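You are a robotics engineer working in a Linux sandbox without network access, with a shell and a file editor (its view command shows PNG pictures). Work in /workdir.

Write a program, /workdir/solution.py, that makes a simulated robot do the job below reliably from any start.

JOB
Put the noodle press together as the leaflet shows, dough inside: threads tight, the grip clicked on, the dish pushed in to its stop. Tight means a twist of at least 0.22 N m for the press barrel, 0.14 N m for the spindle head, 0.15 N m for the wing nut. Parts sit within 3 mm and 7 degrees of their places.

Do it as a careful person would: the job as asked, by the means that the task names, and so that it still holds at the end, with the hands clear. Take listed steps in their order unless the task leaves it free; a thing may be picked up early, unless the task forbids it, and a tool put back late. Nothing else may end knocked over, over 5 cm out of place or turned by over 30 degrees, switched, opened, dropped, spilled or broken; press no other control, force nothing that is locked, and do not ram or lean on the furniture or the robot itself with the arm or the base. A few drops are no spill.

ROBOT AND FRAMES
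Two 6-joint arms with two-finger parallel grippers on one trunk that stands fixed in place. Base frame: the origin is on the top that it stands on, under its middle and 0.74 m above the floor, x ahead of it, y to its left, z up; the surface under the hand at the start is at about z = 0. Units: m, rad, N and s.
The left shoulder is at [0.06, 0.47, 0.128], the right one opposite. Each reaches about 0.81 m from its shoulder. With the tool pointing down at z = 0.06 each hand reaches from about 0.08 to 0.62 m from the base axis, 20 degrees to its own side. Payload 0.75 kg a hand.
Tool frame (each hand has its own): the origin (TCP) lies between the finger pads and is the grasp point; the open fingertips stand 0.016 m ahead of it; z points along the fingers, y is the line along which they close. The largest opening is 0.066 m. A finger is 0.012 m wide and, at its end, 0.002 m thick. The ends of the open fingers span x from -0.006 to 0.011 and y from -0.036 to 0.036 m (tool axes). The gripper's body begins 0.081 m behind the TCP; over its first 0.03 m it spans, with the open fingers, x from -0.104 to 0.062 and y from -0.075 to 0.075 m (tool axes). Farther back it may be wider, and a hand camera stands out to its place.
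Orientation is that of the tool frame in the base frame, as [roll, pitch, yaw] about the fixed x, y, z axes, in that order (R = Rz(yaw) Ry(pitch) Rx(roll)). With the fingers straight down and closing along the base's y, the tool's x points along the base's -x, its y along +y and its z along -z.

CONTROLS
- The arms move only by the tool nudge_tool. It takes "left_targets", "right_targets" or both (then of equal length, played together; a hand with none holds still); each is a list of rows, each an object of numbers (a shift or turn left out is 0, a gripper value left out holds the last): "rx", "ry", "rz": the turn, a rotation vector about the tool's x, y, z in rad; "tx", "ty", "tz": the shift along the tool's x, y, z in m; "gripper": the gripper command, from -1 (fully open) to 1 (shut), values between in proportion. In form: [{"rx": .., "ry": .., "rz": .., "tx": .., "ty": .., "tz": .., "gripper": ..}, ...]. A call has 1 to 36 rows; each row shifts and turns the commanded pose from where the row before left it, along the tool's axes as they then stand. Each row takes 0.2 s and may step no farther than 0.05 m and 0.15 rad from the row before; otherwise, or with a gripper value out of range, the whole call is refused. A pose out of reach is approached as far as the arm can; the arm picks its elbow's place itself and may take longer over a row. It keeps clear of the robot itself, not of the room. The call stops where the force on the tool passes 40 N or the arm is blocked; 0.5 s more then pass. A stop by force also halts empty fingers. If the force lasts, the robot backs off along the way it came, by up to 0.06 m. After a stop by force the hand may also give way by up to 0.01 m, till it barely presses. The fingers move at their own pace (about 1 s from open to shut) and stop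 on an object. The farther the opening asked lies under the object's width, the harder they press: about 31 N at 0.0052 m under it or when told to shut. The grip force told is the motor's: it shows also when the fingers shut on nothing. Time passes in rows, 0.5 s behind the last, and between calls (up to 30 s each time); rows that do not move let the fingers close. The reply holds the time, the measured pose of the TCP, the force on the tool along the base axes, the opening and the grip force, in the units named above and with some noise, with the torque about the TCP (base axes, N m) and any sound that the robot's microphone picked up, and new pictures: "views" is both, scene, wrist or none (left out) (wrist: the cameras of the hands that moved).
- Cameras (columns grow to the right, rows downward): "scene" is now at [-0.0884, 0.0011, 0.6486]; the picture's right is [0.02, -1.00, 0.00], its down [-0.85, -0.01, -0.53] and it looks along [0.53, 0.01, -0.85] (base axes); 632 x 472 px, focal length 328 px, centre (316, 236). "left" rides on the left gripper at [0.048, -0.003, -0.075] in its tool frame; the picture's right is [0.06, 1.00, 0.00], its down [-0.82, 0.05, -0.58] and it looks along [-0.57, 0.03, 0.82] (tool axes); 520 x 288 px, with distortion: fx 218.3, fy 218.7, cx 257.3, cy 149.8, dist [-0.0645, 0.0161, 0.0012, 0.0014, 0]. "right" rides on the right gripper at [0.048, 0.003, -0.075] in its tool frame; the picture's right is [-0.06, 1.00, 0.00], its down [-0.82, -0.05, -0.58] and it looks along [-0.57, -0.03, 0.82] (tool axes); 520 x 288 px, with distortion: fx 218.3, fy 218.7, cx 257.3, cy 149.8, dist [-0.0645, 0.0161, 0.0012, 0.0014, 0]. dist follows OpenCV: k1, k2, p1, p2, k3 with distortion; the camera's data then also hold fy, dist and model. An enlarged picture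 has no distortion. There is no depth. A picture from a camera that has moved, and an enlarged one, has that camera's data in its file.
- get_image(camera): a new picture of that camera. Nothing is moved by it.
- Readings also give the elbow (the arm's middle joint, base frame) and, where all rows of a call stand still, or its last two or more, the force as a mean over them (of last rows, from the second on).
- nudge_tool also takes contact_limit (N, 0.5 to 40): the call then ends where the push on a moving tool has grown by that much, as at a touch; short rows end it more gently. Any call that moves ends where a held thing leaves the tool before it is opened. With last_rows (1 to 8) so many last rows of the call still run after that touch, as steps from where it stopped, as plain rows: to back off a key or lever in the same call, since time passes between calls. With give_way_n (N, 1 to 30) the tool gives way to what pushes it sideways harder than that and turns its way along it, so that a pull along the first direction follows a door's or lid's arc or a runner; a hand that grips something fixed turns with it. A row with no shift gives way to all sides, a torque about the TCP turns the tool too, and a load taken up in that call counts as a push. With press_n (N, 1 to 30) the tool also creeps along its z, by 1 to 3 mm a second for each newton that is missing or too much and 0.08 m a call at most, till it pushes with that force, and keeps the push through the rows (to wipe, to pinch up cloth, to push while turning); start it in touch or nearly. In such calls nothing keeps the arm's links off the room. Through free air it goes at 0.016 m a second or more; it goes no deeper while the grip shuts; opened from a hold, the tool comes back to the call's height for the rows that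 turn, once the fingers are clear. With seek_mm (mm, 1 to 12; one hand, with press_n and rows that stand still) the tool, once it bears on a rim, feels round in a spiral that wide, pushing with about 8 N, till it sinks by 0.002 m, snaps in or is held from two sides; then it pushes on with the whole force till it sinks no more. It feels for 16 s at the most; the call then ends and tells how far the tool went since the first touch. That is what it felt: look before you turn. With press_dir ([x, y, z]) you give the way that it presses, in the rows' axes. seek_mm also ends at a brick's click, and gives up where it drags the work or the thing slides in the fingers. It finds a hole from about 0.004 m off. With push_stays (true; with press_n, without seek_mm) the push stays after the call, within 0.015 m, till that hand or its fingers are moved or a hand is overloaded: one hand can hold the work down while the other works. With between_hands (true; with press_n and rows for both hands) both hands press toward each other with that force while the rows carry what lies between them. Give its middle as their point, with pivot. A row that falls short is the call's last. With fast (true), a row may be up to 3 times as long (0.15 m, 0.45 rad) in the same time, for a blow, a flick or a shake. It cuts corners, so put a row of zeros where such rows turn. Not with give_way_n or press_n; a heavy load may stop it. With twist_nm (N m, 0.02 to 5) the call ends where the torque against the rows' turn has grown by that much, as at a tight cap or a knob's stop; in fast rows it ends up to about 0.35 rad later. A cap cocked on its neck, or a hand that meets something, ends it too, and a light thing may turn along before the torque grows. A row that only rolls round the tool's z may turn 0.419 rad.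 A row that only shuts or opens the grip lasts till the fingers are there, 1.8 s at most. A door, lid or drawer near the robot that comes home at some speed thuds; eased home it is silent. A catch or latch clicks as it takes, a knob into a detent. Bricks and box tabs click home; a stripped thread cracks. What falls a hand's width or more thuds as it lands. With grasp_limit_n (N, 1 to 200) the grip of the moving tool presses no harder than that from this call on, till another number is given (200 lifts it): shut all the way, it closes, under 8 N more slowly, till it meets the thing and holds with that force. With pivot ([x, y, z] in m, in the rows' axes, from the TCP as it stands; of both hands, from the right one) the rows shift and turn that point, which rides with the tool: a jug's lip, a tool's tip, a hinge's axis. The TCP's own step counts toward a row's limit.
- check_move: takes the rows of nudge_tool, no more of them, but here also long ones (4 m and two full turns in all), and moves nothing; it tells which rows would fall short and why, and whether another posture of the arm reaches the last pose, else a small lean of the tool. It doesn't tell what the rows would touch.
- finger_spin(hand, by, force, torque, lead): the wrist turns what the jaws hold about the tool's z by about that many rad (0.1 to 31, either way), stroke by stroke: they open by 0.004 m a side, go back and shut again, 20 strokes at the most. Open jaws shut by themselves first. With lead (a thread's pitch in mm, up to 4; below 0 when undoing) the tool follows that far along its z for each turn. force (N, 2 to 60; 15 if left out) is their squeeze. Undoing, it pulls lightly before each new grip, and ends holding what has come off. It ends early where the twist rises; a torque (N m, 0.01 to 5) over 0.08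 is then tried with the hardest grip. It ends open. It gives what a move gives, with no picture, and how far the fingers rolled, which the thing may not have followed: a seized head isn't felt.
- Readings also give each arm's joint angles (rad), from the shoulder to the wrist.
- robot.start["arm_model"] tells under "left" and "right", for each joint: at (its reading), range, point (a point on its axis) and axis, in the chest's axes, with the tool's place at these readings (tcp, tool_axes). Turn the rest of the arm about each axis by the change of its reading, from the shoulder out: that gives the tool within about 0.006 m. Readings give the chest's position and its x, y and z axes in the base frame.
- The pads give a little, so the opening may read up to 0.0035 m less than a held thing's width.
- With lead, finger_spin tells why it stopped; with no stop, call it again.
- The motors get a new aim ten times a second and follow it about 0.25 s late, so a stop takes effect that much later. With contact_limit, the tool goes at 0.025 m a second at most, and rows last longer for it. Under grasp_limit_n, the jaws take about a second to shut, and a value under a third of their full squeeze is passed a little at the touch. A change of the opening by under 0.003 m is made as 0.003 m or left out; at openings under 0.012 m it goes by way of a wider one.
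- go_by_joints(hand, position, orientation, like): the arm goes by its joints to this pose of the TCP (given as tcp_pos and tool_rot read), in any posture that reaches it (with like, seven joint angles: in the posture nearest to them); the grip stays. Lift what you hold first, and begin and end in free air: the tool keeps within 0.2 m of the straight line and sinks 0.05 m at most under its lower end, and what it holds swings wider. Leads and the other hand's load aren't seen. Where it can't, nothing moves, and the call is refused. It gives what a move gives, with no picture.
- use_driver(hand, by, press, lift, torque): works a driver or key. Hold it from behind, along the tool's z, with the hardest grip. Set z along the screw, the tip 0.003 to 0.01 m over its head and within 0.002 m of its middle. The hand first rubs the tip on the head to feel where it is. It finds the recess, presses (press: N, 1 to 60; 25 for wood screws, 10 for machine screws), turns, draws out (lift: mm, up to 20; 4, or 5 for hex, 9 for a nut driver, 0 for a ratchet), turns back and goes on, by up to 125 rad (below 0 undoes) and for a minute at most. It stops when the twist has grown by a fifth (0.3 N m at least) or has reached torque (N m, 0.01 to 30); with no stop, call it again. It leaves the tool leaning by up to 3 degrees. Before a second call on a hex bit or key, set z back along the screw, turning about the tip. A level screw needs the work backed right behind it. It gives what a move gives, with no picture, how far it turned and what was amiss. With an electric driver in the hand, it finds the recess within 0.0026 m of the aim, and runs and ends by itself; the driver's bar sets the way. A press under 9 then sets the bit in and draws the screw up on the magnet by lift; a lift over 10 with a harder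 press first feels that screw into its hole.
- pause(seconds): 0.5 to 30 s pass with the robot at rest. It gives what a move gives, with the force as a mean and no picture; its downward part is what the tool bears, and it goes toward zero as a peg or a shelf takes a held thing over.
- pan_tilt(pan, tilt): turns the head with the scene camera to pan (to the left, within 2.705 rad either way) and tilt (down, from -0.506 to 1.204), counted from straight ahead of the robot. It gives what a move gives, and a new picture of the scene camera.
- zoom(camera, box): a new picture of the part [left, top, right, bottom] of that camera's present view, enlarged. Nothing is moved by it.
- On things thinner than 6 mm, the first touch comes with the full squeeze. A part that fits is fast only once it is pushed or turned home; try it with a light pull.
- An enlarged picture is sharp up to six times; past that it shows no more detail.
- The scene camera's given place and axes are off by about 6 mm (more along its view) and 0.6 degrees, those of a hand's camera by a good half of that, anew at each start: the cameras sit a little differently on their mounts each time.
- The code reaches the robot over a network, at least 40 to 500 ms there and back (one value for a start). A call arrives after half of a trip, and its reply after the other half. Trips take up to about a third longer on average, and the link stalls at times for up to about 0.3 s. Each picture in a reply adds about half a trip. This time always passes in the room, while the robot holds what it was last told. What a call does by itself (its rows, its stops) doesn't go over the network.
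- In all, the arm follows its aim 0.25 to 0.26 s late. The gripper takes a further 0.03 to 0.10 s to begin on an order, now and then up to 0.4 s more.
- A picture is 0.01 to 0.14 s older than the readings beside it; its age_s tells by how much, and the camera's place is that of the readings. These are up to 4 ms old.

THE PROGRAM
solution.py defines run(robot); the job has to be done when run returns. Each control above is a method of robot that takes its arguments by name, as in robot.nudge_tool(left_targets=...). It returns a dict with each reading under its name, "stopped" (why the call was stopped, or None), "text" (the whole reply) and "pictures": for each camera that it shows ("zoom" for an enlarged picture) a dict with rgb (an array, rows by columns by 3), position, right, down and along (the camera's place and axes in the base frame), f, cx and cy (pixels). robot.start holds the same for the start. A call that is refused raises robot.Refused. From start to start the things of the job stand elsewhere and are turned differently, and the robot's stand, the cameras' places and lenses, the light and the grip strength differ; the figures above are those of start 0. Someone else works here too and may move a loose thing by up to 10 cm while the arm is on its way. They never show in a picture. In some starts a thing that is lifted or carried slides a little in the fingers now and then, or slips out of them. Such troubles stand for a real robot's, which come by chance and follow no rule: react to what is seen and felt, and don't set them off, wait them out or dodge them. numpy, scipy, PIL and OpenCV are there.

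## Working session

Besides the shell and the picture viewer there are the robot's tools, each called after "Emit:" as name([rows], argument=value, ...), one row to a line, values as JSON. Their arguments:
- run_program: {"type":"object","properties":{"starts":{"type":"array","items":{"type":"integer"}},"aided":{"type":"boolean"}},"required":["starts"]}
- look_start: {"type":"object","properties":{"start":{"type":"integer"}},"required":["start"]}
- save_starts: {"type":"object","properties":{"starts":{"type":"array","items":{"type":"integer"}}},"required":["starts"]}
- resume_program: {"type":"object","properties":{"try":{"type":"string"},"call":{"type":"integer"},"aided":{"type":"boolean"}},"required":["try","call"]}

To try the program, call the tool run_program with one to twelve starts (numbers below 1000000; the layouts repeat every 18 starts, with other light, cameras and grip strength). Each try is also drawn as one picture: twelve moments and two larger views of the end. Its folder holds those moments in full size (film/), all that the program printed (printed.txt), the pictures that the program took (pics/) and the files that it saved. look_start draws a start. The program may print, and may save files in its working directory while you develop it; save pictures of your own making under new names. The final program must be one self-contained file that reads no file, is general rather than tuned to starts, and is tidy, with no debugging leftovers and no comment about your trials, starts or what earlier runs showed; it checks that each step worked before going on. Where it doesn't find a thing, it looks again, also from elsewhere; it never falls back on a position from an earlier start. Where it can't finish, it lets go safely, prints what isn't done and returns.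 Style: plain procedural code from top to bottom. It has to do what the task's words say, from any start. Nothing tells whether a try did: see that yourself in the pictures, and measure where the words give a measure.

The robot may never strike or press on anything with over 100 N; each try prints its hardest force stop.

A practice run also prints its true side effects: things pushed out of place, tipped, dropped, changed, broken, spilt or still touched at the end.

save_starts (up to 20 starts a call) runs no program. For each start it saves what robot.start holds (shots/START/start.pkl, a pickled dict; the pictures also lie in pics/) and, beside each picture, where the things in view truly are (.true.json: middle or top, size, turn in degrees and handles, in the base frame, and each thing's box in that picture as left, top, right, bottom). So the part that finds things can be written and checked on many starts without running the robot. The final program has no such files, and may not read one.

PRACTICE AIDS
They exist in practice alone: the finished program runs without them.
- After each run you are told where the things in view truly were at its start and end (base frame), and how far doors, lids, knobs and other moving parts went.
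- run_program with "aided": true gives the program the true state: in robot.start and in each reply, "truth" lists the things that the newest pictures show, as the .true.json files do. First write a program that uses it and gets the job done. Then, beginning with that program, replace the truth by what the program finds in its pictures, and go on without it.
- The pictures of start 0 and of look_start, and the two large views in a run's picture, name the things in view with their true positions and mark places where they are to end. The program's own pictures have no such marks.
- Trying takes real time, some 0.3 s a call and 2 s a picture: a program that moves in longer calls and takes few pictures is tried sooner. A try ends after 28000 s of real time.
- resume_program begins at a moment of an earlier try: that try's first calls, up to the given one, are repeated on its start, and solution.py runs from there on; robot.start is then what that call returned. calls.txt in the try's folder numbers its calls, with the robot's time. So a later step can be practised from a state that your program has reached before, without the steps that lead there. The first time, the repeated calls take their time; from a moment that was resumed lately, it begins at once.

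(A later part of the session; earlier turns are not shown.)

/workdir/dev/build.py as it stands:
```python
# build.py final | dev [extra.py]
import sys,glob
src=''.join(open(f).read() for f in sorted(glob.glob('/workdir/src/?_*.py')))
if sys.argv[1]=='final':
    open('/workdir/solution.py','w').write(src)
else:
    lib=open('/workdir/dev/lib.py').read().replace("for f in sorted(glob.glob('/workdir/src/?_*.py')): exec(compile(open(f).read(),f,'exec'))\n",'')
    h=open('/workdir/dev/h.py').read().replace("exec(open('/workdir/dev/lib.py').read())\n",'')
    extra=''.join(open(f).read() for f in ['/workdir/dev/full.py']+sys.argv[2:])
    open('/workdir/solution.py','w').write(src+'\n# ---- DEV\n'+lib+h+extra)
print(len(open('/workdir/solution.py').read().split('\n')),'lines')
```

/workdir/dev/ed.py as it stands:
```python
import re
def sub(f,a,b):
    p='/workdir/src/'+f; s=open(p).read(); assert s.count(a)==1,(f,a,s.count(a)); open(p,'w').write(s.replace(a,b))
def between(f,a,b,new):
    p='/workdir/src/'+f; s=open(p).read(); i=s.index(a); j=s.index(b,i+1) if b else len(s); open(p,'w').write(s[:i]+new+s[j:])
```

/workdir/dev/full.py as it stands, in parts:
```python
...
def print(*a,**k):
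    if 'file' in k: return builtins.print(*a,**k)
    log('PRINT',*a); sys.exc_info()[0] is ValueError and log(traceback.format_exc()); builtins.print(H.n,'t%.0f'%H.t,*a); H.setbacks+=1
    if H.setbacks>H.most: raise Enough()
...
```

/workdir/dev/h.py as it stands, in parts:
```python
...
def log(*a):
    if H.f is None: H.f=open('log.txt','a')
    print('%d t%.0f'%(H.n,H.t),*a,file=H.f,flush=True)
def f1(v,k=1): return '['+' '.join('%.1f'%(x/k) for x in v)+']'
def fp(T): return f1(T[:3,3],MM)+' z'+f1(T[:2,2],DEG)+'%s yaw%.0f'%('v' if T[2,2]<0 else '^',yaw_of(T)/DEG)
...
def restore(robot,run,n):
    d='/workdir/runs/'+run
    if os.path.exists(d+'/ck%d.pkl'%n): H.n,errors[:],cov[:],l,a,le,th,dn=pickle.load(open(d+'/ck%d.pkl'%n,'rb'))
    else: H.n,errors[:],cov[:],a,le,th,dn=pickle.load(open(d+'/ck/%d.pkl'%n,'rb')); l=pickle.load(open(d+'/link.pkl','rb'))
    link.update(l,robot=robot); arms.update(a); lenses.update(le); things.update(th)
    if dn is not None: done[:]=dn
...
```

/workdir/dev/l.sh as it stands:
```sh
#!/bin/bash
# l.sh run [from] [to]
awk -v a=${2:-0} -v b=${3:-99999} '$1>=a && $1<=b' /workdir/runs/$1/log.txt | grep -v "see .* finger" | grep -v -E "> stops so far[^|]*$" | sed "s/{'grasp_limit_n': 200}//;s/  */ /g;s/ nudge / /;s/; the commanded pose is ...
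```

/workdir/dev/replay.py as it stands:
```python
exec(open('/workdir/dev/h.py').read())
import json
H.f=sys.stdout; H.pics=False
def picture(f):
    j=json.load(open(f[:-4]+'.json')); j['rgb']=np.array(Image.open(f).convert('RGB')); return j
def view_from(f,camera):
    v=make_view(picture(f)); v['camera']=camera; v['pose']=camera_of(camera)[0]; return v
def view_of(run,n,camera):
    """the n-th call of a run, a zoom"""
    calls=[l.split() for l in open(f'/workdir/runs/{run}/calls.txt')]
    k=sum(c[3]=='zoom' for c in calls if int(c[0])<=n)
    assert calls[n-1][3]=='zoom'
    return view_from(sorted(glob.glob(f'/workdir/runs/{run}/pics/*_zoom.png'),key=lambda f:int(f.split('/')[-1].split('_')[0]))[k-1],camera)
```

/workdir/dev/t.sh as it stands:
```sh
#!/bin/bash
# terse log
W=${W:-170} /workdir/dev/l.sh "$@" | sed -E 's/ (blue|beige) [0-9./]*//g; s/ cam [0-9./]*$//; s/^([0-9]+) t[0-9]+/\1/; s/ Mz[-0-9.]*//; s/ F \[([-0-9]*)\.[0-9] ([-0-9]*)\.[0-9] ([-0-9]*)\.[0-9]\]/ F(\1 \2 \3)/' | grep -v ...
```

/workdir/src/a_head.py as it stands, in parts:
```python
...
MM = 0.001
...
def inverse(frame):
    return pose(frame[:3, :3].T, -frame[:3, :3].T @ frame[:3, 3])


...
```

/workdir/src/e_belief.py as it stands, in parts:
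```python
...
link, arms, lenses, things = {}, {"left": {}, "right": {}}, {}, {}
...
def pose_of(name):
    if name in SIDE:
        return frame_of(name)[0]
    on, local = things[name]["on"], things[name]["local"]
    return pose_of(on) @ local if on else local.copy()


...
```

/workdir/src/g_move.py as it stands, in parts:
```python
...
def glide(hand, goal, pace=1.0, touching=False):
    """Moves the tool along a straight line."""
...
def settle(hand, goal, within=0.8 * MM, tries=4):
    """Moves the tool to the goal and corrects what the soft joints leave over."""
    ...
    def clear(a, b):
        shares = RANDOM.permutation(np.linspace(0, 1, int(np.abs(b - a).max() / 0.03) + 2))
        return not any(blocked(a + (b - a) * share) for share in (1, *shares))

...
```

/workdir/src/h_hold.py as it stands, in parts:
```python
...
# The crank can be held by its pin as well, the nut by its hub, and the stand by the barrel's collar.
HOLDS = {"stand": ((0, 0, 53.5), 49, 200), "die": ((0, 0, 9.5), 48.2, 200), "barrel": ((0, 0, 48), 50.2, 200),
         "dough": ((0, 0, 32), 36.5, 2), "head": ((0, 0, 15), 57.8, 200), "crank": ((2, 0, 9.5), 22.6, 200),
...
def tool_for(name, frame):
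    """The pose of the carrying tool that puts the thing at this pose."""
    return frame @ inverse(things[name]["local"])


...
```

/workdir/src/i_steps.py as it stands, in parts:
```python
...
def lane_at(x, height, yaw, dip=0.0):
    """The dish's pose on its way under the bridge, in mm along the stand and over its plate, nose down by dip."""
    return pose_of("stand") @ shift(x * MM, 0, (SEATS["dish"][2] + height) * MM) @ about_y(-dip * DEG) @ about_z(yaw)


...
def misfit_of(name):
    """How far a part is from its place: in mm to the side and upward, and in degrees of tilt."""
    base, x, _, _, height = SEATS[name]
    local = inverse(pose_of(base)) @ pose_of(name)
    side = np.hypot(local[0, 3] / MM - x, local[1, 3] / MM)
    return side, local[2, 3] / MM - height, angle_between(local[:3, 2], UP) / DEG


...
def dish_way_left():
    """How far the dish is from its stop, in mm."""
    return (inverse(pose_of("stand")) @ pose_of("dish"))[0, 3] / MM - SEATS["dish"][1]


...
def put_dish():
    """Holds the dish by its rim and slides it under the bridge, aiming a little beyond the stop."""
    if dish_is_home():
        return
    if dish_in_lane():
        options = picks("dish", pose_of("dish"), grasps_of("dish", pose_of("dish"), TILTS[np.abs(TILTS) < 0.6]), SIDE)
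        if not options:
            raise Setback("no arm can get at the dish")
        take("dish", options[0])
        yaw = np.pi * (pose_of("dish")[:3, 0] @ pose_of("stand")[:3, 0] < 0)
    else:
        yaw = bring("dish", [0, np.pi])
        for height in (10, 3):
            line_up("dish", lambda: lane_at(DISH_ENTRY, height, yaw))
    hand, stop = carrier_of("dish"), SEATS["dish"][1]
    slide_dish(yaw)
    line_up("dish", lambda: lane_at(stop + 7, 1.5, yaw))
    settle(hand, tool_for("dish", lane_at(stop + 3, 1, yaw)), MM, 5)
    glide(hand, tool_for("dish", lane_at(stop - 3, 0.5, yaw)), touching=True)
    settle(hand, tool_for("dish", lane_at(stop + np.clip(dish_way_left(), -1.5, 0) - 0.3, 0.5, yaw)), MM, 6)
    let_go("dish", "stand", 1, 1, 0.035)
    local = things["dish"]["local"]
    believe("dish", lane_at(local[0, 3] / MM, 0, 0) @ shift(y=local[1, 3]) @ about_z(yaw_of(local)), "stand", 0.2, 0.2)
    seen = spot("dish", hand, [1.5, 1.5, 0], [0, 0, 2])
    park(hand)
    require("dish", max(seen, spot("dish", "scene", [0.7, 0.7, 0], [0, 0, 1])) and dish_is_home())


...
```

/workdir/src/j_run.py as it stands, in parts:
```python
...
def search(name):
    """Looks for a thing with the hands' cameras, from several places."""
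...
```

```bash
cd /workdir; W=150 dev/t.sh 043_start30 532 562 | cut -c1-150; python - <<'E'
exec(open('/workdir/dev/replay.py').read())
for run,ns in (('043_start30',(540,546,549,551,552,554,556,561,586)),('042_start36',(610,615,616,623,624,626,628,632,657))):
    for n in ns:
        things.clear(); restore(None,run,n); print(run,n,fp(inverse(pose_of('stand'))@pose_of('dish')),things['dish']['on'])
E
```

```text
532 R 5 [316.8 -69.6 29.8] z[-13.2 12.8]v yaw175 F(9 9 -3) w2.2/24 
533 R 5 [304.5 -68.2 29.8] z[-13.2 12.8]v yaw176 F(9 10 -3) w2.2/24 
534 R 5 [293.1 -67.1 29.7] z[-13.3 12.8]v yaw175 F(9 10 -3) w2.2/24 
535 R 4 [292.2 -68.1 29.8] z[-13.5 12.6]v yaw176 F(-3 -4 2) w2.2/24 
536 R 4 [291.8 -65.2 29.8] z[-13.5 12.6]v yaw176 F(-6 -10 0) w2.2/24 
537 R 4 [292.1 -64.1 29.9] z[-13.3 13.2]v yaw175 F(-2 -1 6) w2.2/24 
538 see right dish 0.64/0.3
538 see right stand 0.72/0.9 barrel 0.82/0.9
539 R 4 [289.7 -65.2 29.6] z[-13.2 13.6]v yaw175 F(8 8 -1) w2.2/24 
540 R 4 [289.0 -65.7 29.6] z[-13.2 13.3]v yaw175 F(-1 -3 5) w2.2/24 
541 R 4 [288.9 -65.8 29.6] z[-13.3 13.2]v yaw175 F(2 -0 8) w2.2/24 
542 R 4 [288.7 -65.8 29.6] z[-13.3 13.2]v yaw175 F(1 -0 7) w2.2/24 
543 R 4 [288.6 -65.9 29.6] z[-13.3 13.2]v yaw176 F(1 -0 9) w2.2/24 
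544 R 4 [284.4 -65.6 29.6] z[-13.3 13.5]v yaw176 F(9 7 2) w2.2/24 
545 R 4 [284.4 -65.2 29.7] z[-13.3 13.0]v yaw176 F(-6 -11 7) w2.2/24 
546 R 4 [284.5 -65.1 29.7] z[-13.6 13.2]v yaw175 F(-1 -3 13) w2.2/24 
547 R 4 [284.7 -64.9 29.6] z[-13.6 13.3]v yaw175 F(4 1 15) w2.6/25 
548 R 4 [284.8 -64.6 29.7] z[-13.5 13.4]v yaw176 F(1 -1 14) w2.6/25 
549 R 4 [284.8 -64.4 29.7] z[-13.4 13.3]v yaw176 F(-0 -4 14) w2.6/24 
550 R 4 [284.7 -64.1 29.6] z[-13.3 13.4]v yaw176 F(3 0 17) w2.6/24 
551 R 4 [284.7 -63.8 29.6] z[-13.3 13.4]v yaw176 F(0 -3 16) w2.6/24 
552 R 1 [284.8 -65.2 27.5] z[-13.2 13.1]v yaw176 F(4 0 16) w20.8/1 
553 R 7 [289.8 -74.2 49.7] z[-13.5 12.0]v yaw176 F(-0 0 -6) w20.5/0 
554 see right stand 0.68/0.5 dish 0.73/1.9 barrel 0.73/0.7
555 R 19 [248.6 -502.0 279.4] z[0.6 1.4]v yaw-180 F(7 -0 3) w20.5/0 
556 see scene stand 0.57/0.2 dish 0.85/0.3 head 0.83/0.2 barrel 0.77/0.2 crank 0.84/0.2 grip 0.73/0.2 nut 0.79/0.2
556 MISFIT dish [3.3 0.0 0.2] False
556 PRINT the dish: the dish does not seem to sit in its place
558 see scene stand 0.62/0.1 dish 0.92/0.0 head 0.76/0.1 barrel 0.76/0.1 crank 0.78/0.1 nut 0.81/0.1
558 see scene stand 0.59/0.1 dish 0.92/0.1 head 0.82/0.1 barrel 0.74/0.1 crank 0.83/0.1 grip 0.74/0.1 nut 0.79/0.1
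558 DO review_mounted dish
559 see scene stand 0.57/0.2 dish 0.86/0.5 head 0.83/0.1 barrel 0.76/0.2 crank 0.84/0.2 grip 0.74/0.2 nut 0.78/0.1
560 see scene stand 0.57/0.1 dish 0.74/2.0 head 0.84/0.1 barrel 0.77/0.1 crank 0.84/0.1 grip 0.73/0.1 nut 0.80/0.1
560 DO take dish L-15 c1.2
561 L 1 [246.7 503.9 271.2] z[-1.4 -2.0]v yaw-179 F(0 -0 0) w23.0/0 
562 L 31 [316.3 24.5 93.3] z[-15.3 -8.8]v yaw-9 F(-8 11 -0) w23.0/0 

043_start30 540 [29.1 0.6 12.3] z[-0.2 -0.4]^ yaw-0 right
043_start30 546 [24.3 0.5 12.5] z[0.1 -0.2]^ yaw-0 right
043_start30 549 [24.7 1.3 12.4] z[-0.1 -0.4]^ yaw-0 right
043_start30 551 [24.4 1.9 12.4] z[-0.2 -0.5]^ yaw-0 stand
043_start30 552 [24.4 1.9 12.4] z[-0.2 -0.5]^ yaw-0 stand
043_start30 554 [25.6 3.1 8.5] z[-0.0 0.0]^ yaw0 stand
043_start30 556 [25.5 3.0 8.5] z[-0.2 -0.0]^ yaw0 stand
043_start30 561 [25.5 3.0 8.9] z[-0.6 0.0]^ yaw0 None
043_start30 586 [24.5 -0.1 8.5] z[-0.2 -0.0]^ yaw0 stand
042_start36 610 [30.6 0.2 11.4] z[-0.0 -0.1]^ yaw180 right
042_start36 615 [27.8 -2.8 11.7] z[-0.2 0.6]^ yaw-180 right
042_start36 616 [23.2 -2.7 11.9] z[-0.1 0.6]^ yaw-179 right
042_start36 623 [22.8 -1.4 11.6] z[-0.1 0.5]^ yaw180 stand
042_start36 624 [22.8 -1.4 11.6] z[-0.1 0.5]^ yaw180 stand
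042_start36 626 [23.7 2.1 8.5] z[-0.0 0.0]^ yaw-177 stand
042_start36 628 [23.9 2.5 8.5] z[-0.0 -0.0]^ yaw-177 stand
042_start36 632 [26.4 2.4 7.9] z[-0.1 0.1]^ yaw-177 None
042_start36 657 [23.8 -0.8 8.5] z[-0.1 0.0]^ yaw-180 stand
```

```bash
cd /workdir; python - <<'E'
exec(open('/workdir/dev/replay.py').read())
import re
for run in sorted(glob.glob('runs/04[1-3]_*')):
    run=run.split('/')[1]; L=open(f'runs/{run}/log.txt').read().split('\n')
    ns=[int(l.split()[0]) for l in L if 'MISFIT dish' in l]
    for n in ns:
        out=[]
        for k in range(n-5,n+1):
            things.clear(); restore(None,run,k)
        things.clear(); restore(None,run,n-6); a=inverse(pose_of('stand'))@pose_of('dish')
        things.clear(); restore(None,run,n); b=inverse(pose_of('stand'))@pose_of('dish')
        F=[re.search(r'F \[[^]]*\]',l).group(0) for l in L if l.startswith('%d '%(n-5)) and ' F [' in l]
        print(run,n,fp(a),'->',f1(b[:3,3],MM),F)
E
```

```text
041_start19 604 [22.7 -0.7 8.3] z[-0.2 0.2]^ yaw-180 -> [23.6 -1.0 8.5] ['F [-3.1 -8.9 0.9]']
041_start20 582 [24.9 -0.2 9.1] z[-0.0 0.3]^ yaw-180 -> [24.1 -0.4 8.6] ['F [1.7 10.9 -3.8]']
041_start21 596 [24.5 -0.7 9.0] z[0.1 0.0]^ yaw-180 -> [24.0 -0.7 8.6] ['F [1.2 4.4 -2.8]']
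042_start22 651 [25.3 -1.6 9.6] z[-0.1 0.1]^ yaw0 -> [24.8 1.3 8.6] ['F [-9.3 -13.0 8.2]']
042_start23 621 [25.2 2.0 12.1] z[0.2 -0.4]^ yaw179 -> [24.0 0.4 8.5] ['F [1.0 -4.1 12.3]']
042_start33 684 [24.8 -0.3 9.2] z[-0.2 0.0]^ yaw-179 -> [24.3 -0.3 8.5] ['F [-1.4 -3.3 -0.2]']
042_start36 628 [22.8 -1.5 11.6] z[-0.1 0.5]^ yaw180 -> [23.9 2.5 8.5] ['F [-3.4 2.3 13.1]']
042_start36 657 [22.7 -0.1 7.9] z[-0.0 0.1]^ yaw-180 -> [23.8 -0.8 8.5] ['F [0.5 -6.0 -4.8]']
043_start24 647 [25.1 -0.0 8.6] z[0.1 0.0]^ yaw180 -> [23.9 -0.5 8.5] ['F [-3.4 -1.7 4.9]']
043_start25 533 [23.3 0.5 9.9] z[-0.1 -0.1]^ yaw0 -> [24.2 0.7 8.5] ['F [4.2 4.6 -4.3]']
043_start26 571 [25.3 -0.9 9.8] z[-0.2 -0.1]^ yaw-0 -> [24.0 -1.2 8.6] ['F [-5.3 -19.6 10.8]']
043_start28 659 [25.3 0.3 9.2] z[0.1 -0.2]^ yaw-180 -> [24.3 -0.8 8.6] ['F [-4.3 -7.5 1.4]']
043_start29 530 [25.2 -0.9 9.1] z[-0.1 0.2]^ yaw-0 -> [23.9 0.3 8.5] ['F [-4.1 -10.0 -0.1]']
043_start30 556 [24.4 1.6 12.4] z[-0.2 -0.5]^ yaw-0 -> [25.5 3.0 8.5] ['F [0.8 -3.7 16.3]']
043_start30 586 [24.6 0.1 8.9] z[-0.0 0.0]^ yaw0 -> [24.5 -0.1 8.5] ['F [-4.9 10.5 0.4]']
043_start34 608 [25.1 -1.8 8.7] z[-0.1 -0.0]^ yaw-180 -> [24.1 -1.9 8.6] ['F [-3.2 1.7 4.6]']
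043_start45 641 [24.0 -0.3 9.9] z[-0.2 0.2]^ yaw-180 -> [24.1 -0.9 8.5] ['F [-3.1 -7.9 0.7]']
```

```bash
cd /workdir; cat > /tmp/e.py <<'E'
exec(open('/workdir/dev/ed.py').read())
sub('h_hold.py','"stand": ((0, 0, 53.5), 49, 200)','"stand": ((0, 0, 54.8), 49, 200)')
sub('i_steps.py','''    settle(hand, tool_for("dish", lane_at(stop + 3, 1, yaw)), MM, 5)
    glide(hand, tool_for("dish", lane_at(stop - 3, 0.5, yaw)), touching=True)
    settle(hand, tool_for("dish", lane_at(stop + np.clip(dish_way_left(), -1.5, 0) - 0.3, 0.5, yaw)), MM, 6)
''','''    height = np.clip(misfit_of("dish")[1], 1, 4.5) - 0.5
    settle(hand, tool_for("dish", lane_at(stop + 3, height + 0.5, yaw)), MM, 5)
    glide(hand, tool_for("dish", lane_at(stop - 3, height, yaw)), touching=True)
    settle(hand, tool_for("dish", lane_at(stop + np.clip(dish_way_left(), -1.5, 0) - 0.3, height, yaw)), MM, 6)
''')
E
python /tmp/e.py; python dev/build.py dev; df -h /workdir | tail -1; du -sh runs
```

```text
2398 lines
/dev/vda        252G  7.3G   74G   9% /
5.5G	runs
```

Emit:
run_program(starts=[31,32,35,37,38,39,41,42,46,51,52,54])

```text
start 31: the program ran to its end; ended at 1340 s after 603 calls; force stops 0; side effects: none; picture: runs/044_start31/film.png
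truly, at the start (base frame, m): noodle press stand middle [0.385, 0.093, 0.028], turned -97.0 degrees; noodle die middle [0.234, 0.002, 0.005], turned 30.0 degrees; dough roll middle [0.372, 0.261, 0.027], turned 125.0 degrees; crank middle [0.312, -0.124, 0.029], turned -116.0 degrees; noodle dish middle [0.417, -0.29, 0.018], turned 70.0 degrees; press barrel middle [0.291, 0.355, 0.046], turned 86.0 degrees; spindle head middle [0.415, 0.354, 0.037], turned -64.0 degrees; wing nut middle [0.19, -0.159, 0.009], turned 107.0 degrees; crank grip middle [0.192, -0.084, 0.011], turned -155.0 degrees; blue prep board middle [0.348, -0.21, 0.008], turned -90.0 degrees; beige prep board middle [0.351, 0.35, 0.004], turned -94.0 degrees; noodle press leaflet middle [0.593, 0.075, 0.133], turned -90.0 degrees; napkin middle [0.343, 0.653, 0.019], its own corners [[0.338, 0.667, 0.001], [0.279, 0.582, 0.001], [0.434, 0.616, 0.001], [0.398, 0.78, -0.017]], 23% lying open
truly, at the end (base frame, m): noodle press stand middle [0.258, 0.035, 0.028], turned -91.0 degrees; dough roll middle [0.28, 0.036, 0.081], turned -110.0 degrees; crank middle [0.291, 0.06, 0.174], turned 65.0 degrees; noodle dish middle [0.256, 0.035, 0.018], turned -91.0 degrees; press barrel middle [0.28, 0.035, 0.082], turned -103.0 degrees; spindle head middle [0.28, 0.035, 0.143], turned 65.0 degrees; wing nut middle [0.28, 0.035, 0.183], turned 169.0 degrees; crank grip middle [0.304, 0.086, 0.189], turned -105.0 degrees; napkin middle [0.343, 0.653, 0.019], its own corners [[0.338, 0.667, 0.001], [0.279, 0.582, 0.001], [0.434, 0.616, 0.001], [0.398, 0.78, -0.017]], 23% lying open; beige prep board middle [0.35, 0.35, 0.004], turned -94.0 degrees; blue prep board middle [0.348, -0.21, 0.008], turned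 -90.0 degrees
43 t118 the die: the die is not where it was
603 t1338 The noodle press is put together.

start 32: the program ran to its end; ended at 1179 s after 607 calls; force stops 0; side effects: none; picture: runs/044_start32/film.png
truly, at the start (base frame, m): noodle press stand middle [0.375, -0.035, 0.028], turned -106.0 degrees; noodle die middle [0.163, 0.118, 0.005], turned 33.0 degrees; dough roll middle [0.316, 0.33, 0.027], turned 72.0 degrees; crank middle [0.324, -0.22, 0.022], turned 110.0 degrees; noodle dish middle [0.422, -0.438, 0.018], turned 79.0 degrees; press barrel middle [0.298, 0.152, 0.036], turned 19.0 degrees; spindle head middle [0.397, 0.205, 0.037], turned 175.0 degrees; wing nut middle [0.192, -0.002, 0.009], turned -67.0 degrees; crank grip middle [0.187, -0.2, 0.011], turned 156.0 degrees; beige prep board middle [0.346, 0.21, 0.004], turned -90.0 degrees; noodle press leaflet middle [0.593, -0.075, 0.133], turned -90.0 degrees; blue prep board middle [0.35, -0.384, 0.008], turned -83.0 degrees
truly, at the end (base frame, m): noodle press stand middle [0.296, -0.045, 0.028], turned -109.0 degrees; dough roll middle [0.316, -0.053, 0.081], turned -77.0 degrees; crank middle [0.313, -0.079, 0.174], turned -99.0 degrees; noodle dish middle [0.294, -0.045, 0.018], turned 71.0 degrees; press barrel middle [0.317, -0.052, 0.082], turned 49.0 degrees; spindle head middle [0.317, -0.052, 0.143], turned 83.0 degrees; wing nut middle [0.317, -0.052, 0.183], turned 68.0 degrees; crank grip middle [0.308, -0.108, 0.189], turned -124.0 degrees; napkin middle [0.344, 0.503, 0.019], its own corners [[0.339, 0.517, 0.001], [0.279, 0.432, 0.001], [0.434, 0.466, 0.001], [0.398, 0.63, -0.017]], 23% lying open; blue prep board middle [0.35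, -0.384, 0.008], turned -83.0 degrees; beige prep board middle [0.344, 0.211, 0.004], turned -91.0 degrees
67 t151 the die: stopped in row 5 (left hand): the held thing left the tool; the commanded pose is now the measured one
222 t453 the head: stopped in row 8 (left hand): the held thing left the tool; the commanded pose is now the measured one
607 t1177 The noodle press is put together.

start 35: the program ran to its end; ended at 1105 s after 593 calls; force stops 0; side effects: none; picture: runs/044_start35/film.png
truly, at the start (base frame, m): noodle press stand middle [0.384, 0.048, 0.028], turned 88.0 degrees; noodle die middle [0.287, 0.235, 0.013], turned -23.0 degrees; dough roll middle [0.109, 0.225, 0.019], turned 5.0 degrees; crank middle [0.206, -0.205, 0.025], turned -133.0 degrees; noodle dish middle [0.228, -0.36, 0.018], turned -156.0 degrees; press barrel middle [0.335, 0.406, 0.036], turned 124.0 degrees; spindle head middle [0.407, 0.312, 0.049], turned 91.0 degrees; wing nut middle [0.219, 0.01, 0.009], turned 112.0 degrees; crank grip middle [0.364, -0.378, 0.019], turned -44.0 degrees; blue prep board middle [0.304, -0.253, 0.008], turned -110.0 degrees; noodle press leaflet middle [0.591, 0.097, 0.133], turned -89.0 degrees; beige prep board middle [0.356, 0.356, 0.004], turned -89.0 degrees
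truly, at the end (base frame, m): noodle press stand middle [0.242, 0.01, 0.028], turned 93.0 degrees; noodle die middle [0.22, 0.009, 0.057], turned 114.0 degrees; crank middle [0.204, 0.032, 0.174], turned 123.0 degrees; noodle dish middle [0.243, 0.01, 0.018], turned 93.0 degrees; press barrel middle [0.22, 0.009, 0.082], turned 171.0 degrees; spindle head middle [0.22, 0.009, 0.143], turned -55.0 degrees; wing nut middle [0.22, 0.009, 0.183], turned -73.0 degrees; crank grip middle [0.189, 0.056, 0.189], turned -19.0 degrees; napkin middle [0.344, 0.653, 0.019], its own corners [[0.339, 0.667, 0.001], [0.279, 0.582, 0.001], [0.434, 0.616, 0.001], [0.398, 0.78, -0.017]], 23% lying open; beige prep board middle [0.356, 0.356, 0.004], turned -89.0 degrees; blue prep board middle [0.304, -0.253, 0.008], turned -110.0 degrees
593 t1104 The noodle press is put together.

start 37: the program ran to its end; ended at 1902 s after 1022 calls; force stops 0; side effects: none; picture: runs/044_start37/film.png
truly, at the start (base frame, m): noodle press stand middle [0.321, 0.012, 0.028], turned -84.0 degrees; noodle die middle [0.372, 0.355, 0.013], turned 10.0 degrees; dough roll middle [0.107, 0.249, 0.019], turned 68.0 degrees; crank middle [0.293, 0.148, 0.022], turned 60.0 degrees; noodle dish middle [0.229, -0.415, 0.016], turned -13.0 degrees; press barrel middle [0.287, 0.362, 0.036], turned -41.0 degrees; spindle head middle [0.349, 0.272, 0.049], turned 87.0 degrees; wing nut middle [0.347, -0.108, 0.016], turned 146.0 degrees; crank grip middle [0.215, -0.107, 0.016], turned 49.0 degrees; noodle press leaflet middle [0.548, 0.038, 0.133], turned -89.0 degrees; blue prep board middle [0.266, -0.251, 0.008], turned -87.0 degrees; beige prep board middle [0.302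, 0.32, 0.004], turned -93.0 degrees
truly, at the end (base frame, m): noodle press stand middle [0.244, 0.029, 0.028], turned -88.0 degrees; noodle die middle [0.267, 0.029, 0.057], turned -95.0 degrees; crank middle [0.27, 0.058, 0.173], turned 82.0 degrees; noodle dish middle [0.229, -0.414, 0.016], turned -13.0 degrees; press barrel middle [0.266, 0.03, 0.082], turned 173.0 degrees; spindle head middle [0.266, 0.03, 0.143], turned -98.0 degrees; wing nut middle [0.332, -0.157, 0.016], turned 142.0 degrees; crank grip middle [0.214, -0.106, 0.015], turned 49.0 degrees; blue prep board middle [0.266, -0.25, 0.008], turned -86.0 degrees; napkin middle [0.294, 0.603, 0.019], its own corners [[0.289, 0.617, 0.001], [0.229, 0.532, 0.001], [0.384, 0.566, 0.001], [0.348, 0.73, -0.017]], 23% lying open; beige prep board middle [0.302, 0.32, 0.004], turned -93.0 degrees
357 t692 the wing nut: the nut cannot be put on as it is held
457 t868 the wing nut: the nut is not to be seen
549 t1040 the wing nut: the nut is not to be seen
564 t1070 the wing nut: the nut is not where it was
662 t1237 the wing nut: the nut is not to be seen
757 t1412 the wing nut: the nut is not to be seen
855 t1595 the wing nut: the nut is not to be seen
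870 t1622 the wing nut: the nut is not where it was
926 t1713 the wing nut: the nut is not where it was
1022 t1896 the wing nut: the nut is not to be seen

start 38: the program ran to its end; ended at 986 s after 533 calls; force stops 0; side effects: none; picture: runs/044_start38/film.png
truly, at the start (base frame, m): noodle press stand middle [0.392, 0.032, 0.028], turned -95.0 degrees; noodle die middle [0.213, 0.285, 0.009], turned 72.0 degrees; dough roll middle [0.352, 0.182, 0.019], turned 11.0 degrees; crank middle [0.197, 0.177, 0.017], turned -143.0 degrees; noodle dish middle [0.305, -0.345, 0.018], turned -163.0 degrees; press barrel middle [0.347, 0.416, 0.036], turned -118.0 degrees; spindle head middle [0.396, 0.32, 0.049], turned 88.0 degrees; wing nut middle [0.379, -0.141, 0.017], turned 172.0 degrees; crank grip middle [0.196, -0.102, 0.011], turned 135.0 degrees; blue prep board middle [0.355, -0.205, 0.008], turned -94.0 degrees; beige prep board middle [0.348, 0.367, 0.004], turned -92.0 degrees; noodle press leaflet middle [0.6, 0.09, 0.133], turned -90.0 degrees
truly, at the end (base frame, m): noodle press stand middle [0.281, 0.047, 0.028], turned -97.0 degrees; dough roll middle [0.303, 0.045, 0.081], turned -85.0 degrees; crank middle [0.318, 0.068, 0.174], turned 58.0 degrees; noodle dish middle [0.28, 0.047, 0.018], turned 84.0 degrees; press barrel middle [0.303, 0.044, 0.082], turned 83.0 degrees; spindle head middle [0.303, 0.044, 0.143], turned -120.0 degrees; wing nut middle [0.303, 0.044, 0.182], turned 89.0 degrees; crank grip middle [0.333, 0.093, 0.189], turned -57.0 degrees; napkin middle [0.343, 0.653, 0.019], its own corners [[0.338, 0.667, 0.001], [0.279, 0.582, 0.001], [0.434, 0.616, 0.001], [0.398, 0.78, -0.017]],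 23% lying open; beige prep board middle [0.348, 0.367, 0.004], turned -92.0 degrees; blue prep board middle [0.355, -0.205, 0.008], turned -94.0 degrees
533 t986 The noodle press is put together.

start 39: the program ran to its end; ended at 1128 s after 626 calls; force stops 0; side effects: none; picture: runs/044_start39/film.png
truly, at the start (base frame, m): noodle press stand middle [0.384, -0.098, 0.028], turned -72.0 degrees; noodle die middle [0.154, 0.337, 0.005], turned 101.0 degrees; dough roll middle [0.286, 0.121, 0.027], turned -132.0 degrees; crank middle [0.253, -0.279, 0.028], turned 170.0 degrees; noodle dish middle [0.274, -0.362, 0.018], turned -90.0 degrees; press barrel middle [0.293, 0.212, 0.046], turned 85.0 degrees; spindle head middle [0.375, 0.215, 0.037], turned -157.0 degrees; wing nut middle [0.402, -0.572, 0.009], turned -121.0 degrees; crank grip middle [0.484, -0.386, 0.011], turned -78.0 degrees; beige prep board middle [0.353, 0.207, 0.004], turned -95.0 degrees; blue prep board middle [0.335, -0.35, 0.008], turned -89.0 degrees; noodle press leaflet middle [0.593, -0.075, 0.133], turned -90.0 degrees
truly, at the end (base frame, m): noodle press stand middle [0.236, -0.038, 0.028], turned -74.0 degrees; dough roll middle [0.258, -0.033, 0.081], turned 18.0 degrees; crank middle [0.234, -0.017, 0.174], turned 147.0 degrees; noodle dish middle [0.234, -0.037, 0.018], turned 106.0 degrees; press barrel middle [0.257, -0.032, 0.082], turned -52.0 degrees; spindle head middle [0.257, -0.032, 0.143], turned 59.0 degrees; wing nut middle [0.257, -0.032, 0.183], turned -174.0 degrees; crank grip middle [0.209, -0.002, 0.189], turned -102.0 degrees; napkin middle [0.343, 0.503, 0.019], its own corners [[0.338, 0.517, 0.001], [0.279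, 0.432, 0.001], [0.434, 0.466, 0.001], [0.398, 0.63, -0.017]], 23% lying open; blue prep board middle [0.324, -0.354, 0.008], turned -88.0 degrees; beige prep board middle [0.353, 0.207, 0.004], turned -95.0 degrees
626 t1127 The noodle press is put together.

start 41: the program ran to its end; ended at 1209 s after 606 calls; force stops 0; side effects: none; picture: runs/044_start41/film.png
truly, at the start (base frame, m): noodle press stand middle [0.427, -0.063, 0.028], turned 66.0 degrees; noodle die middle [0.61, 0.185, 0.005], turned 82.0 degrees; dough roll middle [0.276, 0.34, 0.027], turned 58.0 degrees; crank middle [0.508, -0.282, 0.01], turned -91.0 degrees; noodle dish middle [0.281, -0.381, 0.018], turned 63.0 degrees; press barrel middle [0.382, 0.165, 0.036], turned 10.0 degrees; spindle head middle [0.369, 0.248, 0.037], turned -11.0 degrees; wing nut middle [0.452, -0.431, 0.016], turned -103.0 degrees; crank grip middle [0.393, -0.212, 0.019], turned 68.0 degrees; blue prep board middle [0.365, -0.311, 0.008], turned -90.0 degrees; beige prep board middle [0.349, 0.216, 0.004], turned -93.0 degrees; noodle press leaflet middle [0.643, -0.075, 0.133], turned -90.0 degrees
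truly, at the end (base frame, m): noodle press stand middle [0.233, -0.02, 0.028], turned 68.0 degrees; noodle die middle [0.213, -0.013, 0.057], turned 1.0 degrees; dough roll middle [0.213, -0.013, 0.081], turned -105.0 degrees; crank middle [0.235, -0.028, 0.174], turned -36.0 degrees; noodle dish middle [0.235, -0.02, 0.018], turned 67.0 degrees; press barrel middle [0.212, -0.012, 0.082], turned 136.0 degrees; spindle head middle [0.212, -0.012, 0.143], turned 144.0 degrees; wing nut middle [0.212, -0.012, 0.182], turned 79.0 degrees; crank grip middle [0.259, -0.045, 0.189], turned -32.0 degrees; napkin middle [0.393, 0.503, 0.019], its own corners [[0.388, 0.517, 0.001], [0.329, 0.432, 0.001], [0.484, 0.466, 0.001], [0.448, 0.63, -0.017]], 23% lying open; blue prep board middle [0.361, -0.315, 0.008], turned -90.0 degrees; beige prep board middle [0.349, 0.216, 0.004], turned -93.0 degrees
606 t1208 The noodle press is put together.

start 42: the program ran to its end; ended at 1294 s after 627 calls; force stops 1, the hardest at 40 N; side effects: none; picture: runs/044_start42/film.png
truly, at the start (base frame, m): noodle press stand middle [0.426, 0.102, 0.028], turned -89.0 degrees; noodle die middle [0.243, 0.321, 0.005], turned -81.0 degrees; dough roll middle [0.376, 0.227, 0.027], turned 51.0 degrees; crank middle [0.293, -0.059, 0.01], turned -174.0 degrees; noodle dish middle [0.286, -0.376, 0.018], turned 63.0 degrees; press barrel middle [0.352, 0.357, 0.046], turned 90.0 degrees; spindle head middle [0.437, 0.365, 0.037], turned 27.0 degrees; wing nut middle [0.228, -0.267, 0.008], turned -18.0 degrees; crank grip middle [0.524, -0.103, 0.011], turned -152.0 degrees; blue prep board middle [0.361, -0.236, 0.008], turned -93.0 degrees; beige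 prep board middle [0.412, 0.356, 0.004], turned -90.0 degrees; noodle press leaflet middle [0.643, 0.075, 0.133], turned -90.0 degrees
truly, at the end (base frame, m): noodle press stand middle [0.273, 0.067, 0.028], turned -96.0 degrees; noodle die middle [0.295, 0.066, 0.057], turned 12.0 degrees; dough roll middle [0.294, 0.066, 0.081], turned -77.0 degrees; crank middle [0.318, 0.082, 0.174], turned 36.0 degrees; noodle dish middle [0.272, 0.069, 0.018], turned -96.0 degrees; press barrel middle [0.295, 0.065, 0.082], turned 14.0 degrees; spindle head middle [0.295, 0.065, 0.143], turned 127.0 degrees; wing nut middle [0.295, 0.065, 0.183], turned 75.0 degrees; crank grip middle [0.341, 0.099, 0.189], turned 31.0 degrees; napkin middle [0.393, 0.653, 0.019], its own corners [[0.388, 0.667, 0.001], [0.329, 0.582, 0.001], [0.484, 0.616, 0.001], [0.448, 0.78, -0.017]], 23% lying open; beige prep board middle [0.412, 0.356, 0.004], turned -90.0 degrees; blue prep board middle [0.365, -0.232, 0.008], turned -94.0 degrees
230 t455 the head: stopped in row 7 (left hand): the held thing left the tool; the commanded pose is now the measured one
622 t1289 the dish: stopped in row 5 (right hand): the force on the tool passed its limit at 40 N (the readings are from after the stop); the commanded pose is now the measured one
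627 t1292 The noodle press is put together.

start 46: the program ran to its end; ended at 1174 s after 633 calls; force stops 0; side effects: none; picture: runs/044_start46/film.png
truly, at the start (base frame, m): noodle press stand middle [0.439, 0.031, 0.028], turned -94.0 degrees; noodle die middle [0.359, 0.196, 0.009], turned 95.0 degrees; dough roll middle [0.29, 0.462, 0.027], turned 117.0 degrees; crank middle [0.262, -0.174, 0.017], turned -119.0 degrees; noodle dish middle [0.28, -0.342, 0.018], turned -146.0 degrees; press barrel middle [0.34, 0.35, 0.046], turned 92.0 degrees; spindle head middle [0.438, 0.348, 0.037], turned -64.0 degrees; wing nut middle [0.26, -0.031, 0.009], turned 133.0 degrees; crank grip middle [0.341, -0.148, 0.019], turned 61.0 degrees; blue prep board middle [0.395, -0.259, 0.008], turned -97.0 degrees; beige prep board middle [0.4, 0.352, 0.004], turned -88.0 degrees; noodle press leaflet middle [0.643, 0.025, 0.133], turned -90.0 degrees
truly, at the end (base frame, m): noodle press stand middle [0.266, 0.041, 0.028], turned -95.0 degrees; noodle die middle [0.288, 0.039, 0.057], turned 110.0 degrees; dough roll middle [0.289, 0.039, 0.081], turned -160.0 degrees; crank middle [0.295, 0.066, 0.174], turned 75.0 degrees; noodle dish middle [0.265, 0.042, 0.018], turned 85.0 degrees; press barrel middle [0.288, 0.04, 0.082], turned 137.0 degrees; spindle head middle [0.288, 0.04, 0.143], turned 165.0 degrees; wing nut middle [0.288, 0.04, 0.183], turned 37.0 degrees; crank grip middle [0.303, 0.094, 0.189], turned -59.0 degrees; napkin middle [0.394, 0.603, 0.019], its own corners [[0.389, 0.617, 0.001], [0.329, 0.532, 0.001], [0.484, 0.566, 0.001], [0.448, 0.73, -0.017]], 23% lying open; beige prep board middle [0.4, 0.352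, 0.004], turned -88.0 degrees; blue prep board middle [0.398, -0.257, 0.008], turned -98.0 degrees
520 t962 the grip: the right arm does not reach
633 t1173 The noodle press is put together.

start 51: the program ran to its end; ended at 1429 s after 648 calls; force stops 0; side effects: none; picture: runs/044_start51/film.png
truly, at the start (base frame, m): noodle press stand middle [0.427, 0.025, 0.028], turned -106.0 degrees; noodle die middle [0.268, 0.042, 0.005], turned -146.0 degrees; dough roll middle [0.338, 0.196, 0.024], turned 87.0 degrees; crank middle [0.336, -0.082, 0.01], turned 4.0 degrees; noodle dish middle [0.433, -0.388, 0.018], turned 26.0 degrees; press barrel middle [0.38, 0.323, 0.036], turned -7.0 degrees; spindle head middle [0.457, 0.341, 0.037], turned 174.0 degrees; wing nut middle [0.236, -0.4, 0.009], turned -180.0 degrees; crank grip middle [0.24, -0.217, 0.011], turned -171.0 degrees; beige prep board middle [0.401, 0.345, 0.004], turned -94.0 degrees; blue prep board middle [0.403, -0.261, 0.008], turned -93.0 degrees; noodle press leaflet middle [0.645, 0.019, 0.133], turned -89.0 degrees
truly, at the end (base frame, m): noodle press stand middle [0.288, 0.05, 0.028], turned -92.0 degrees; noodle die middle [0.31, 0.048, 0.057], turned 152.0 degrees; dough roll middle [0.31, 0.051, 0.081], turned -112.0 degrees; crank middle [0.303, 0.076, 0.174], turned 102.0 degrees; noodle dish middle [0.286, 0.05, 0.018], turned -92.0 degrees; press barrel middle [0.31, 0.049, 0.082], turned 156.0 degrees; spindle head middle [0.31, 0.049, 0.143], turned 104.0 degrees; wing nut middle [0.31, 0.049, 0.182], turned 154.0 degrees; crank grip middle [0.297, 0.105, 0.189], turned -113.0 degrees; napkin middle [0.394, 0.603, 0.019], its own corners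 [[0.389, 0.617, 0.001], [0.329, 0.532, 0.001], [0.484, 0.566, 0.001], [0.448, 0.73, -0.017]], 23% lying open; beige prep board middle [0.401, 0.345, 0.004], turned -94.0 degrees; blue prep board middle [0.401, -0.262, 0.008], turned -92.0 degrees
455 t1017 the wing nut: the nut is not to be seen on its thread
648 t1426 The noodle press is put together.

start 52: the program ran to its end; ended at 1172 s after 603 calls; force stops 0; side effects: none; picture: runs/044_start52/film.png
truly, at the start (base frame, m): noodle press stand middle [0.357, 0.08, 0.028], turned -60.0 degrees; noodle die middle [0.399, 0.434, 0.013], turned -79.0 degrees; dough roll middle [0.218, 0.412, 0.023], turned 41.0 degrees; crank middle [0.193, -0.136, 0.023], turned 144.0 degrees; noodle dish middle [0.374, -0.373, 0.018], turned 70.0 degrees; press barrel middle [0.287, 0.303, 0.036], turned -178.0 degrees; spindle head middle [0.398, 0.315, 0.049], turned 90.0 degrees; wing nut middle [0.414, -0.172, 0.016], turned -90.0 degrees; crank grip middle [0.229, 0.057, 0.011], turned -54.0 degrees; blue prep board middle [0.322, -0.253, 0.008], turned -90.0 degrees; noodle press leaflet middle [0.592, 0.056, 0.133], turned -87.0 degrees; beige prep board middle [0.348, 0.36, 0.004], turned -90.0 degrees
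truly, at the end (base frame, m): noodle press stand middle [0.236, 0.01, 0.028], turned -64.0 degrees; noodle die middle [0.256, 0.019, 0.057], turned 85.0 degrees; dough roll middle [0.256, 0.018, 0.081], turned -147.0 degrees; crank middle [0.251, 0.047, 0.174], turned 99.0 degrees; noodle dish middle [0.234, 0.01, 0.018], turned -64.0 degrees; press barrel middle [0.256, 0.019, 0.082], turned 92.0 degrees; spindle head middle [0.256, 0.019, 0.143], turned 11.0 degrees; wing nut middle [0.256, 0.019, 0.183], turned 38.0 degrees; crank grip middle [0.247, 0.075, 0.189], turned 122.0 degrees; napkin middle [0.344, 0.653, 0.019], its own corners [[0.339, 0.667, 0.001], [0.279, 0.582, 0.001], [0.434, 0.616, 0.001], [0.398, 0.78, -0.017]], 23% lying open; beige prep board middle [0.348, 0.36, 0.004], turned -90.0 degrees; blue prep board middle [0.322, -0.252, 0.008], turned -90.0 degrees
603 t1171 The noodle press is put together.

start 54: the program ran to its end; ended at 1282 s after 662 calls; force stops 0; side effects: none; picture: runs/044_start54/film.png
truly, at the start (base frame, m): noodle press stand middle [0.419, -0.041, 0.028], turned -96.0 degrees; noodle die middle [0.396, 0.175, 0.013], turned 13.0 degrees; dough roll middle [0.338, 0.42, 0.027], turned 34.0 degrees; crank middle [0.376, -0.182, 0.025], turned -9.0 degrees; noodle dish middle [0.542, -0.417, 0.01], turned 153.0 degrees; press barrel middle [0.342, 0.29, 0.046], turned 86.0 degrees; spindle head middle [0.434, 0.331, 0.037], turned 147.0 degrees; wing nut middle [0.574, -0.302, 0.009], turned -91.0 degrees; crank grip middle [0.23, -0.181, 0.015], turned 140.0 degrees; beige prep board middle [0.402, 0.286, 0.004], turned -94.0 degrees; blue prep board middle [0.339, -0.323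, 0.008], turned -86.0 degrees; noodle press leaflet middle [0.639, -0.028, 0.133], turned -90.0 degrees
truly, at the end (base frame, m): noodle press stand middle [0.22, -0.025, 0.028], turned -93.0 degrees; noodle die middle [0.242, -0.026, 0.057], turned -7.0 degrees; dough roll middle [0.242, -0.027, 0.081], turned -156.0 degrees; crank middle [0.265, -0.041, 0.174], turned -34.0 degrees; noodle dish middle [0.219, -0.024, 0.018], turned 87.0 degrees; press barrel middle [0.242, -0.026, 0.082], turned -162.0 degrees; spindle head middle [0.242, -0.026, 0.143], turned 57.0 degrees; wing nut middle [0.242, -0.026, 0.183], turned 18.0 degrees; crank grip middle [0.289, -0.058, 0.189], turned -116.0 degrees; napkin middle [0.394, 0.553, 0.019], its own corners [[0.389, 0.567, 0.001], [0.329, 0.482, 0.001], [0.484, 0.516, 0.001], [0.448, 0.68, -0.017]], 23% lying open; blue prep board middle [0.339, -0.323, 0.008], turned -86.0 degrees; beige prep board middle [0.402, 0.286, 0.004], turned -94.0 degrees
570 t1103 the dish: the dish catches on the bridge
630 t1234 the dish: the dish does not seem to sit in its place
662 t1281 The noodle press is put together.
```

```bash
cd /workdir; W=150 dev/t.sh 044_start37 338 385 | cut -c1-160 | head -80; grep -E "PRINT|  DO " runs/044_start37/log.txt | awk '$1>385' | cut -c1-90 | uniq -c -f2 | head -40
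```

```text
338 L 7 [275.7 17.9 211.0] z[1.0 11.1]v yaw-97 F(-1 6 -2) w39.3/0 
339 see left stand 0.64/1.2 head 0.77/0.8 crank 0.87/1.6
339 MISFIT crank [0.5 1.4 4.1] True
339 STEP the wing nut
340 L 29 [245.6 503.0 275.8] z[0.2 -1.6]v yaw-180 F(0 -0 -5) w39.3/0 
342 see scene stand 0.75/0.3 head 0.80/0.3 barrel 0.76/0.3 crank 0.90/0.5
342 see scene stand 0.74/0.1 dish 0.81/0.1 head 0.84/0.0 barrel 0.69/0.1 crank 0.88/0.0 grip 0.77/0.1 nut 0.65/0.0
342 DO lower nut 
342 DO take nut R-90 c2.9
343 R 1 [250.9 -501.5 276.7] z[0.1 1.8]v yaw-180 F(-2 0 -0) w49.0/0 
344 R 19 [375.4 -125.1 92.9] z[-15.0 9.3]v yaw-124 F(-9 -9 -0) w49.0/0 
345 R 4 [376.7 -122.4 96.7] z[-14.8 9.8]v yaw-124 F(0 -1 -2) w49.0/0 
346 see right stand 0.53/0.8 nut 0.86/1.1
347 R 7 [365.7 -116.1 56.9] z[-14.9 9.7]v yaw-124 F(2 2 3) w49.0/0 
348 see right nut 0.87/0.9
349 R 6 [360.1 -110.5 33.6] z[-14.6 10.1]v yaw-124 F(2 2 3) w49.0/0 
350 R 4 [358.1 -110.2 34.2] z[-14.1 9.9]v yaw-123 F(10 8 -2) w49.0/0 
351 R 4 [358.1 -110.4 32.9] z[-14.3 10.4]v yaw-124 F(-4 -4 9) w48.6/0 
352 R 1 {grasp_limit_n: 4} [360.2 -110.8 31.3] z[-14.2 10.6]v yaw-124 F(2 1 9) w39.3/4 
353 R 11 [356.5 -108.1 33.4] z[0.4 0.8]v yaw-124 F(7 8 -3) w39.3/3 
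354 R 5 [355.8 -110.0 25.8] z[1.2 1.2]v yaw-124 F(5 4 11) w39.3/5 
355 R 1 [356.1 -110.2 25.8] z[1.6 1.3]v yaw-124 F(5 5 10) w38.4/27 
356 R 7 [355.2 -110.4 60.8] z[1.4 1.1]v yaw-124 F(-0 -0 -5) w38.4/28 
357 see right nut 0.72/7.7
357 PRINT the wing nut: the nut cannot be put on as it is held
357 DO put_away nut
358 R 7 [355.1 -112.0 102.0] z[1.5 0.9]v yaw-124 F(1 0 -6) w38.4/28 
359 R 5 [338.4 -159.3 79.7] z[1.7 1.3]v yaw-124 F(6 10 -1) w38.4/27 
360 R 8 [341.0 -159.7 30.9] z[1.4 1.3]v yaw-124 F(0 1 3) w38.4/28 
361 R 10 {press_n: 3, press_dir: [0.033022818348161405, 0.00745792609374527, 0.9994267721082544]} [341.7 -159.7 27.2] z[1.6 1.5]v yaw-124 F [-0.5
362 R 1 [348.0 -164.8 26.7] z[2.1 1.5]v yaw-124 F(4 1 5) w65.5/0 
363 R 1 [348.0 -164.8 26.7] z[2.1 1.5]v yaw-124 F(3 1 5) w65.6/0 
364 R 8 [343.1 -168.5 68.5] z[1.3 0.8]v yaw-125 F(-0 0 -5) w66.0/0 
365 R 17 [248.4 -501.8 280.5] z[0.6 1.0]v yaw180 F(4 1 3) w66.0/0 
367 see scene stand 0.76/0.1 head 0.79/0.1 barrel 0.77/0.1 crank 0.91/0.1
367 see scene stand 0.76/0.0 dish 0.81/0.2 head 0.83/0.0 barrel 0.70/0.1 crank 0.87/0.0 grip 0.73/0.4
367 DO locate nut
371 DO locate nut
375 DO search nut
376 L 18 [203.0 120.1 225.5] z[0.3 0.8]v yaw170 F(-2 9 -4) w39.3/0 
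377 see left stand 0.67/0.3 barrel 0.62/0.3 crank 0.72/0.4 grip 0.69/0.2
378 DO locate nut
379 see left nut 0.99/0.0
380 L 11 [242.9 162.7 178.0] z[0.2 1.3]v yaw171 F(4 -9 2) w39.3/0 
383 L 16 [251.2 500.2 279.5] z[0.1 -0.7]v yaw180 F(5 -0 5) w39.3/0 
384 R 18 [200.9 -120.9 226.7] z[0.1 -1.1]v yaw-170 F(-2 -9 -4) w66.0/0 
385 see right stand 0.59/0.9 dish 0.72/0.6 barrel 0.58/0.9 grip 0.67/0.6

      9 386 t743   DO locate  nut
      1 457 t868 PRINT the wing nut: the nut is not to be seen
      2 462 t884   DO locate  nut
      1 470 t884   DO search nut
     10 473 t904   DO locate  nut
      1 549 t1040 PRINT the wing nut: the nut is not to be seen
      1 556 t1056   DO locate  nut
      1 560 t1056   DO lower nut 
      1 560 t1056   DO take nut L-90 c3.5
      1 564 t1070 PRINT the wing nut: the nut is not where it was
      2 569 t1078   DO locate  nut
      1 577 t1078   DO search nut
     10 580 t1096   DO locate  nut
      1 662 t1237 PRINT the wing nut: the nut is not to be seen
      2 667 t1253   DO locate  nut
      1 675 t1253   DO search nut
     10 678 t1271   DO locate  nut
      1 757 t1412 PRINT the wing nut: the nut is not to be seen
      2 762 t1428   DO locate  nut
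      1 770 t1428   DO search nut
     10 773 t1447   DO locate  nut
      1 855 t1595 PRINT the wing nut: the nut is not to be seen
      1 862 t1609   DO locate  nut
      1 866 t1609   DO lower nut 
      1 866 t1609   DO take nut R+15 c1.2
      1 870 t1622 PRINT the wing nut: the nut is not where it was
      2 875 t1630   DO locate  nut
      1 883 t1630   DO search nut
      4 886 t1645   DO locate  nut
      1 920 t1696   DO lower nut 
      1 920 t1696   DO take nut L+70 c3.3
      1 926 t1713 PRINT the wing nut: the nut is not where it was
      2 932 t1727   DO locate  nut
      1 940 t1727   DO search nut
     10 943 t1748   DO locate  nut
      1 1022 t1896 PRINT the wing nut: the nut is not to be seen
```

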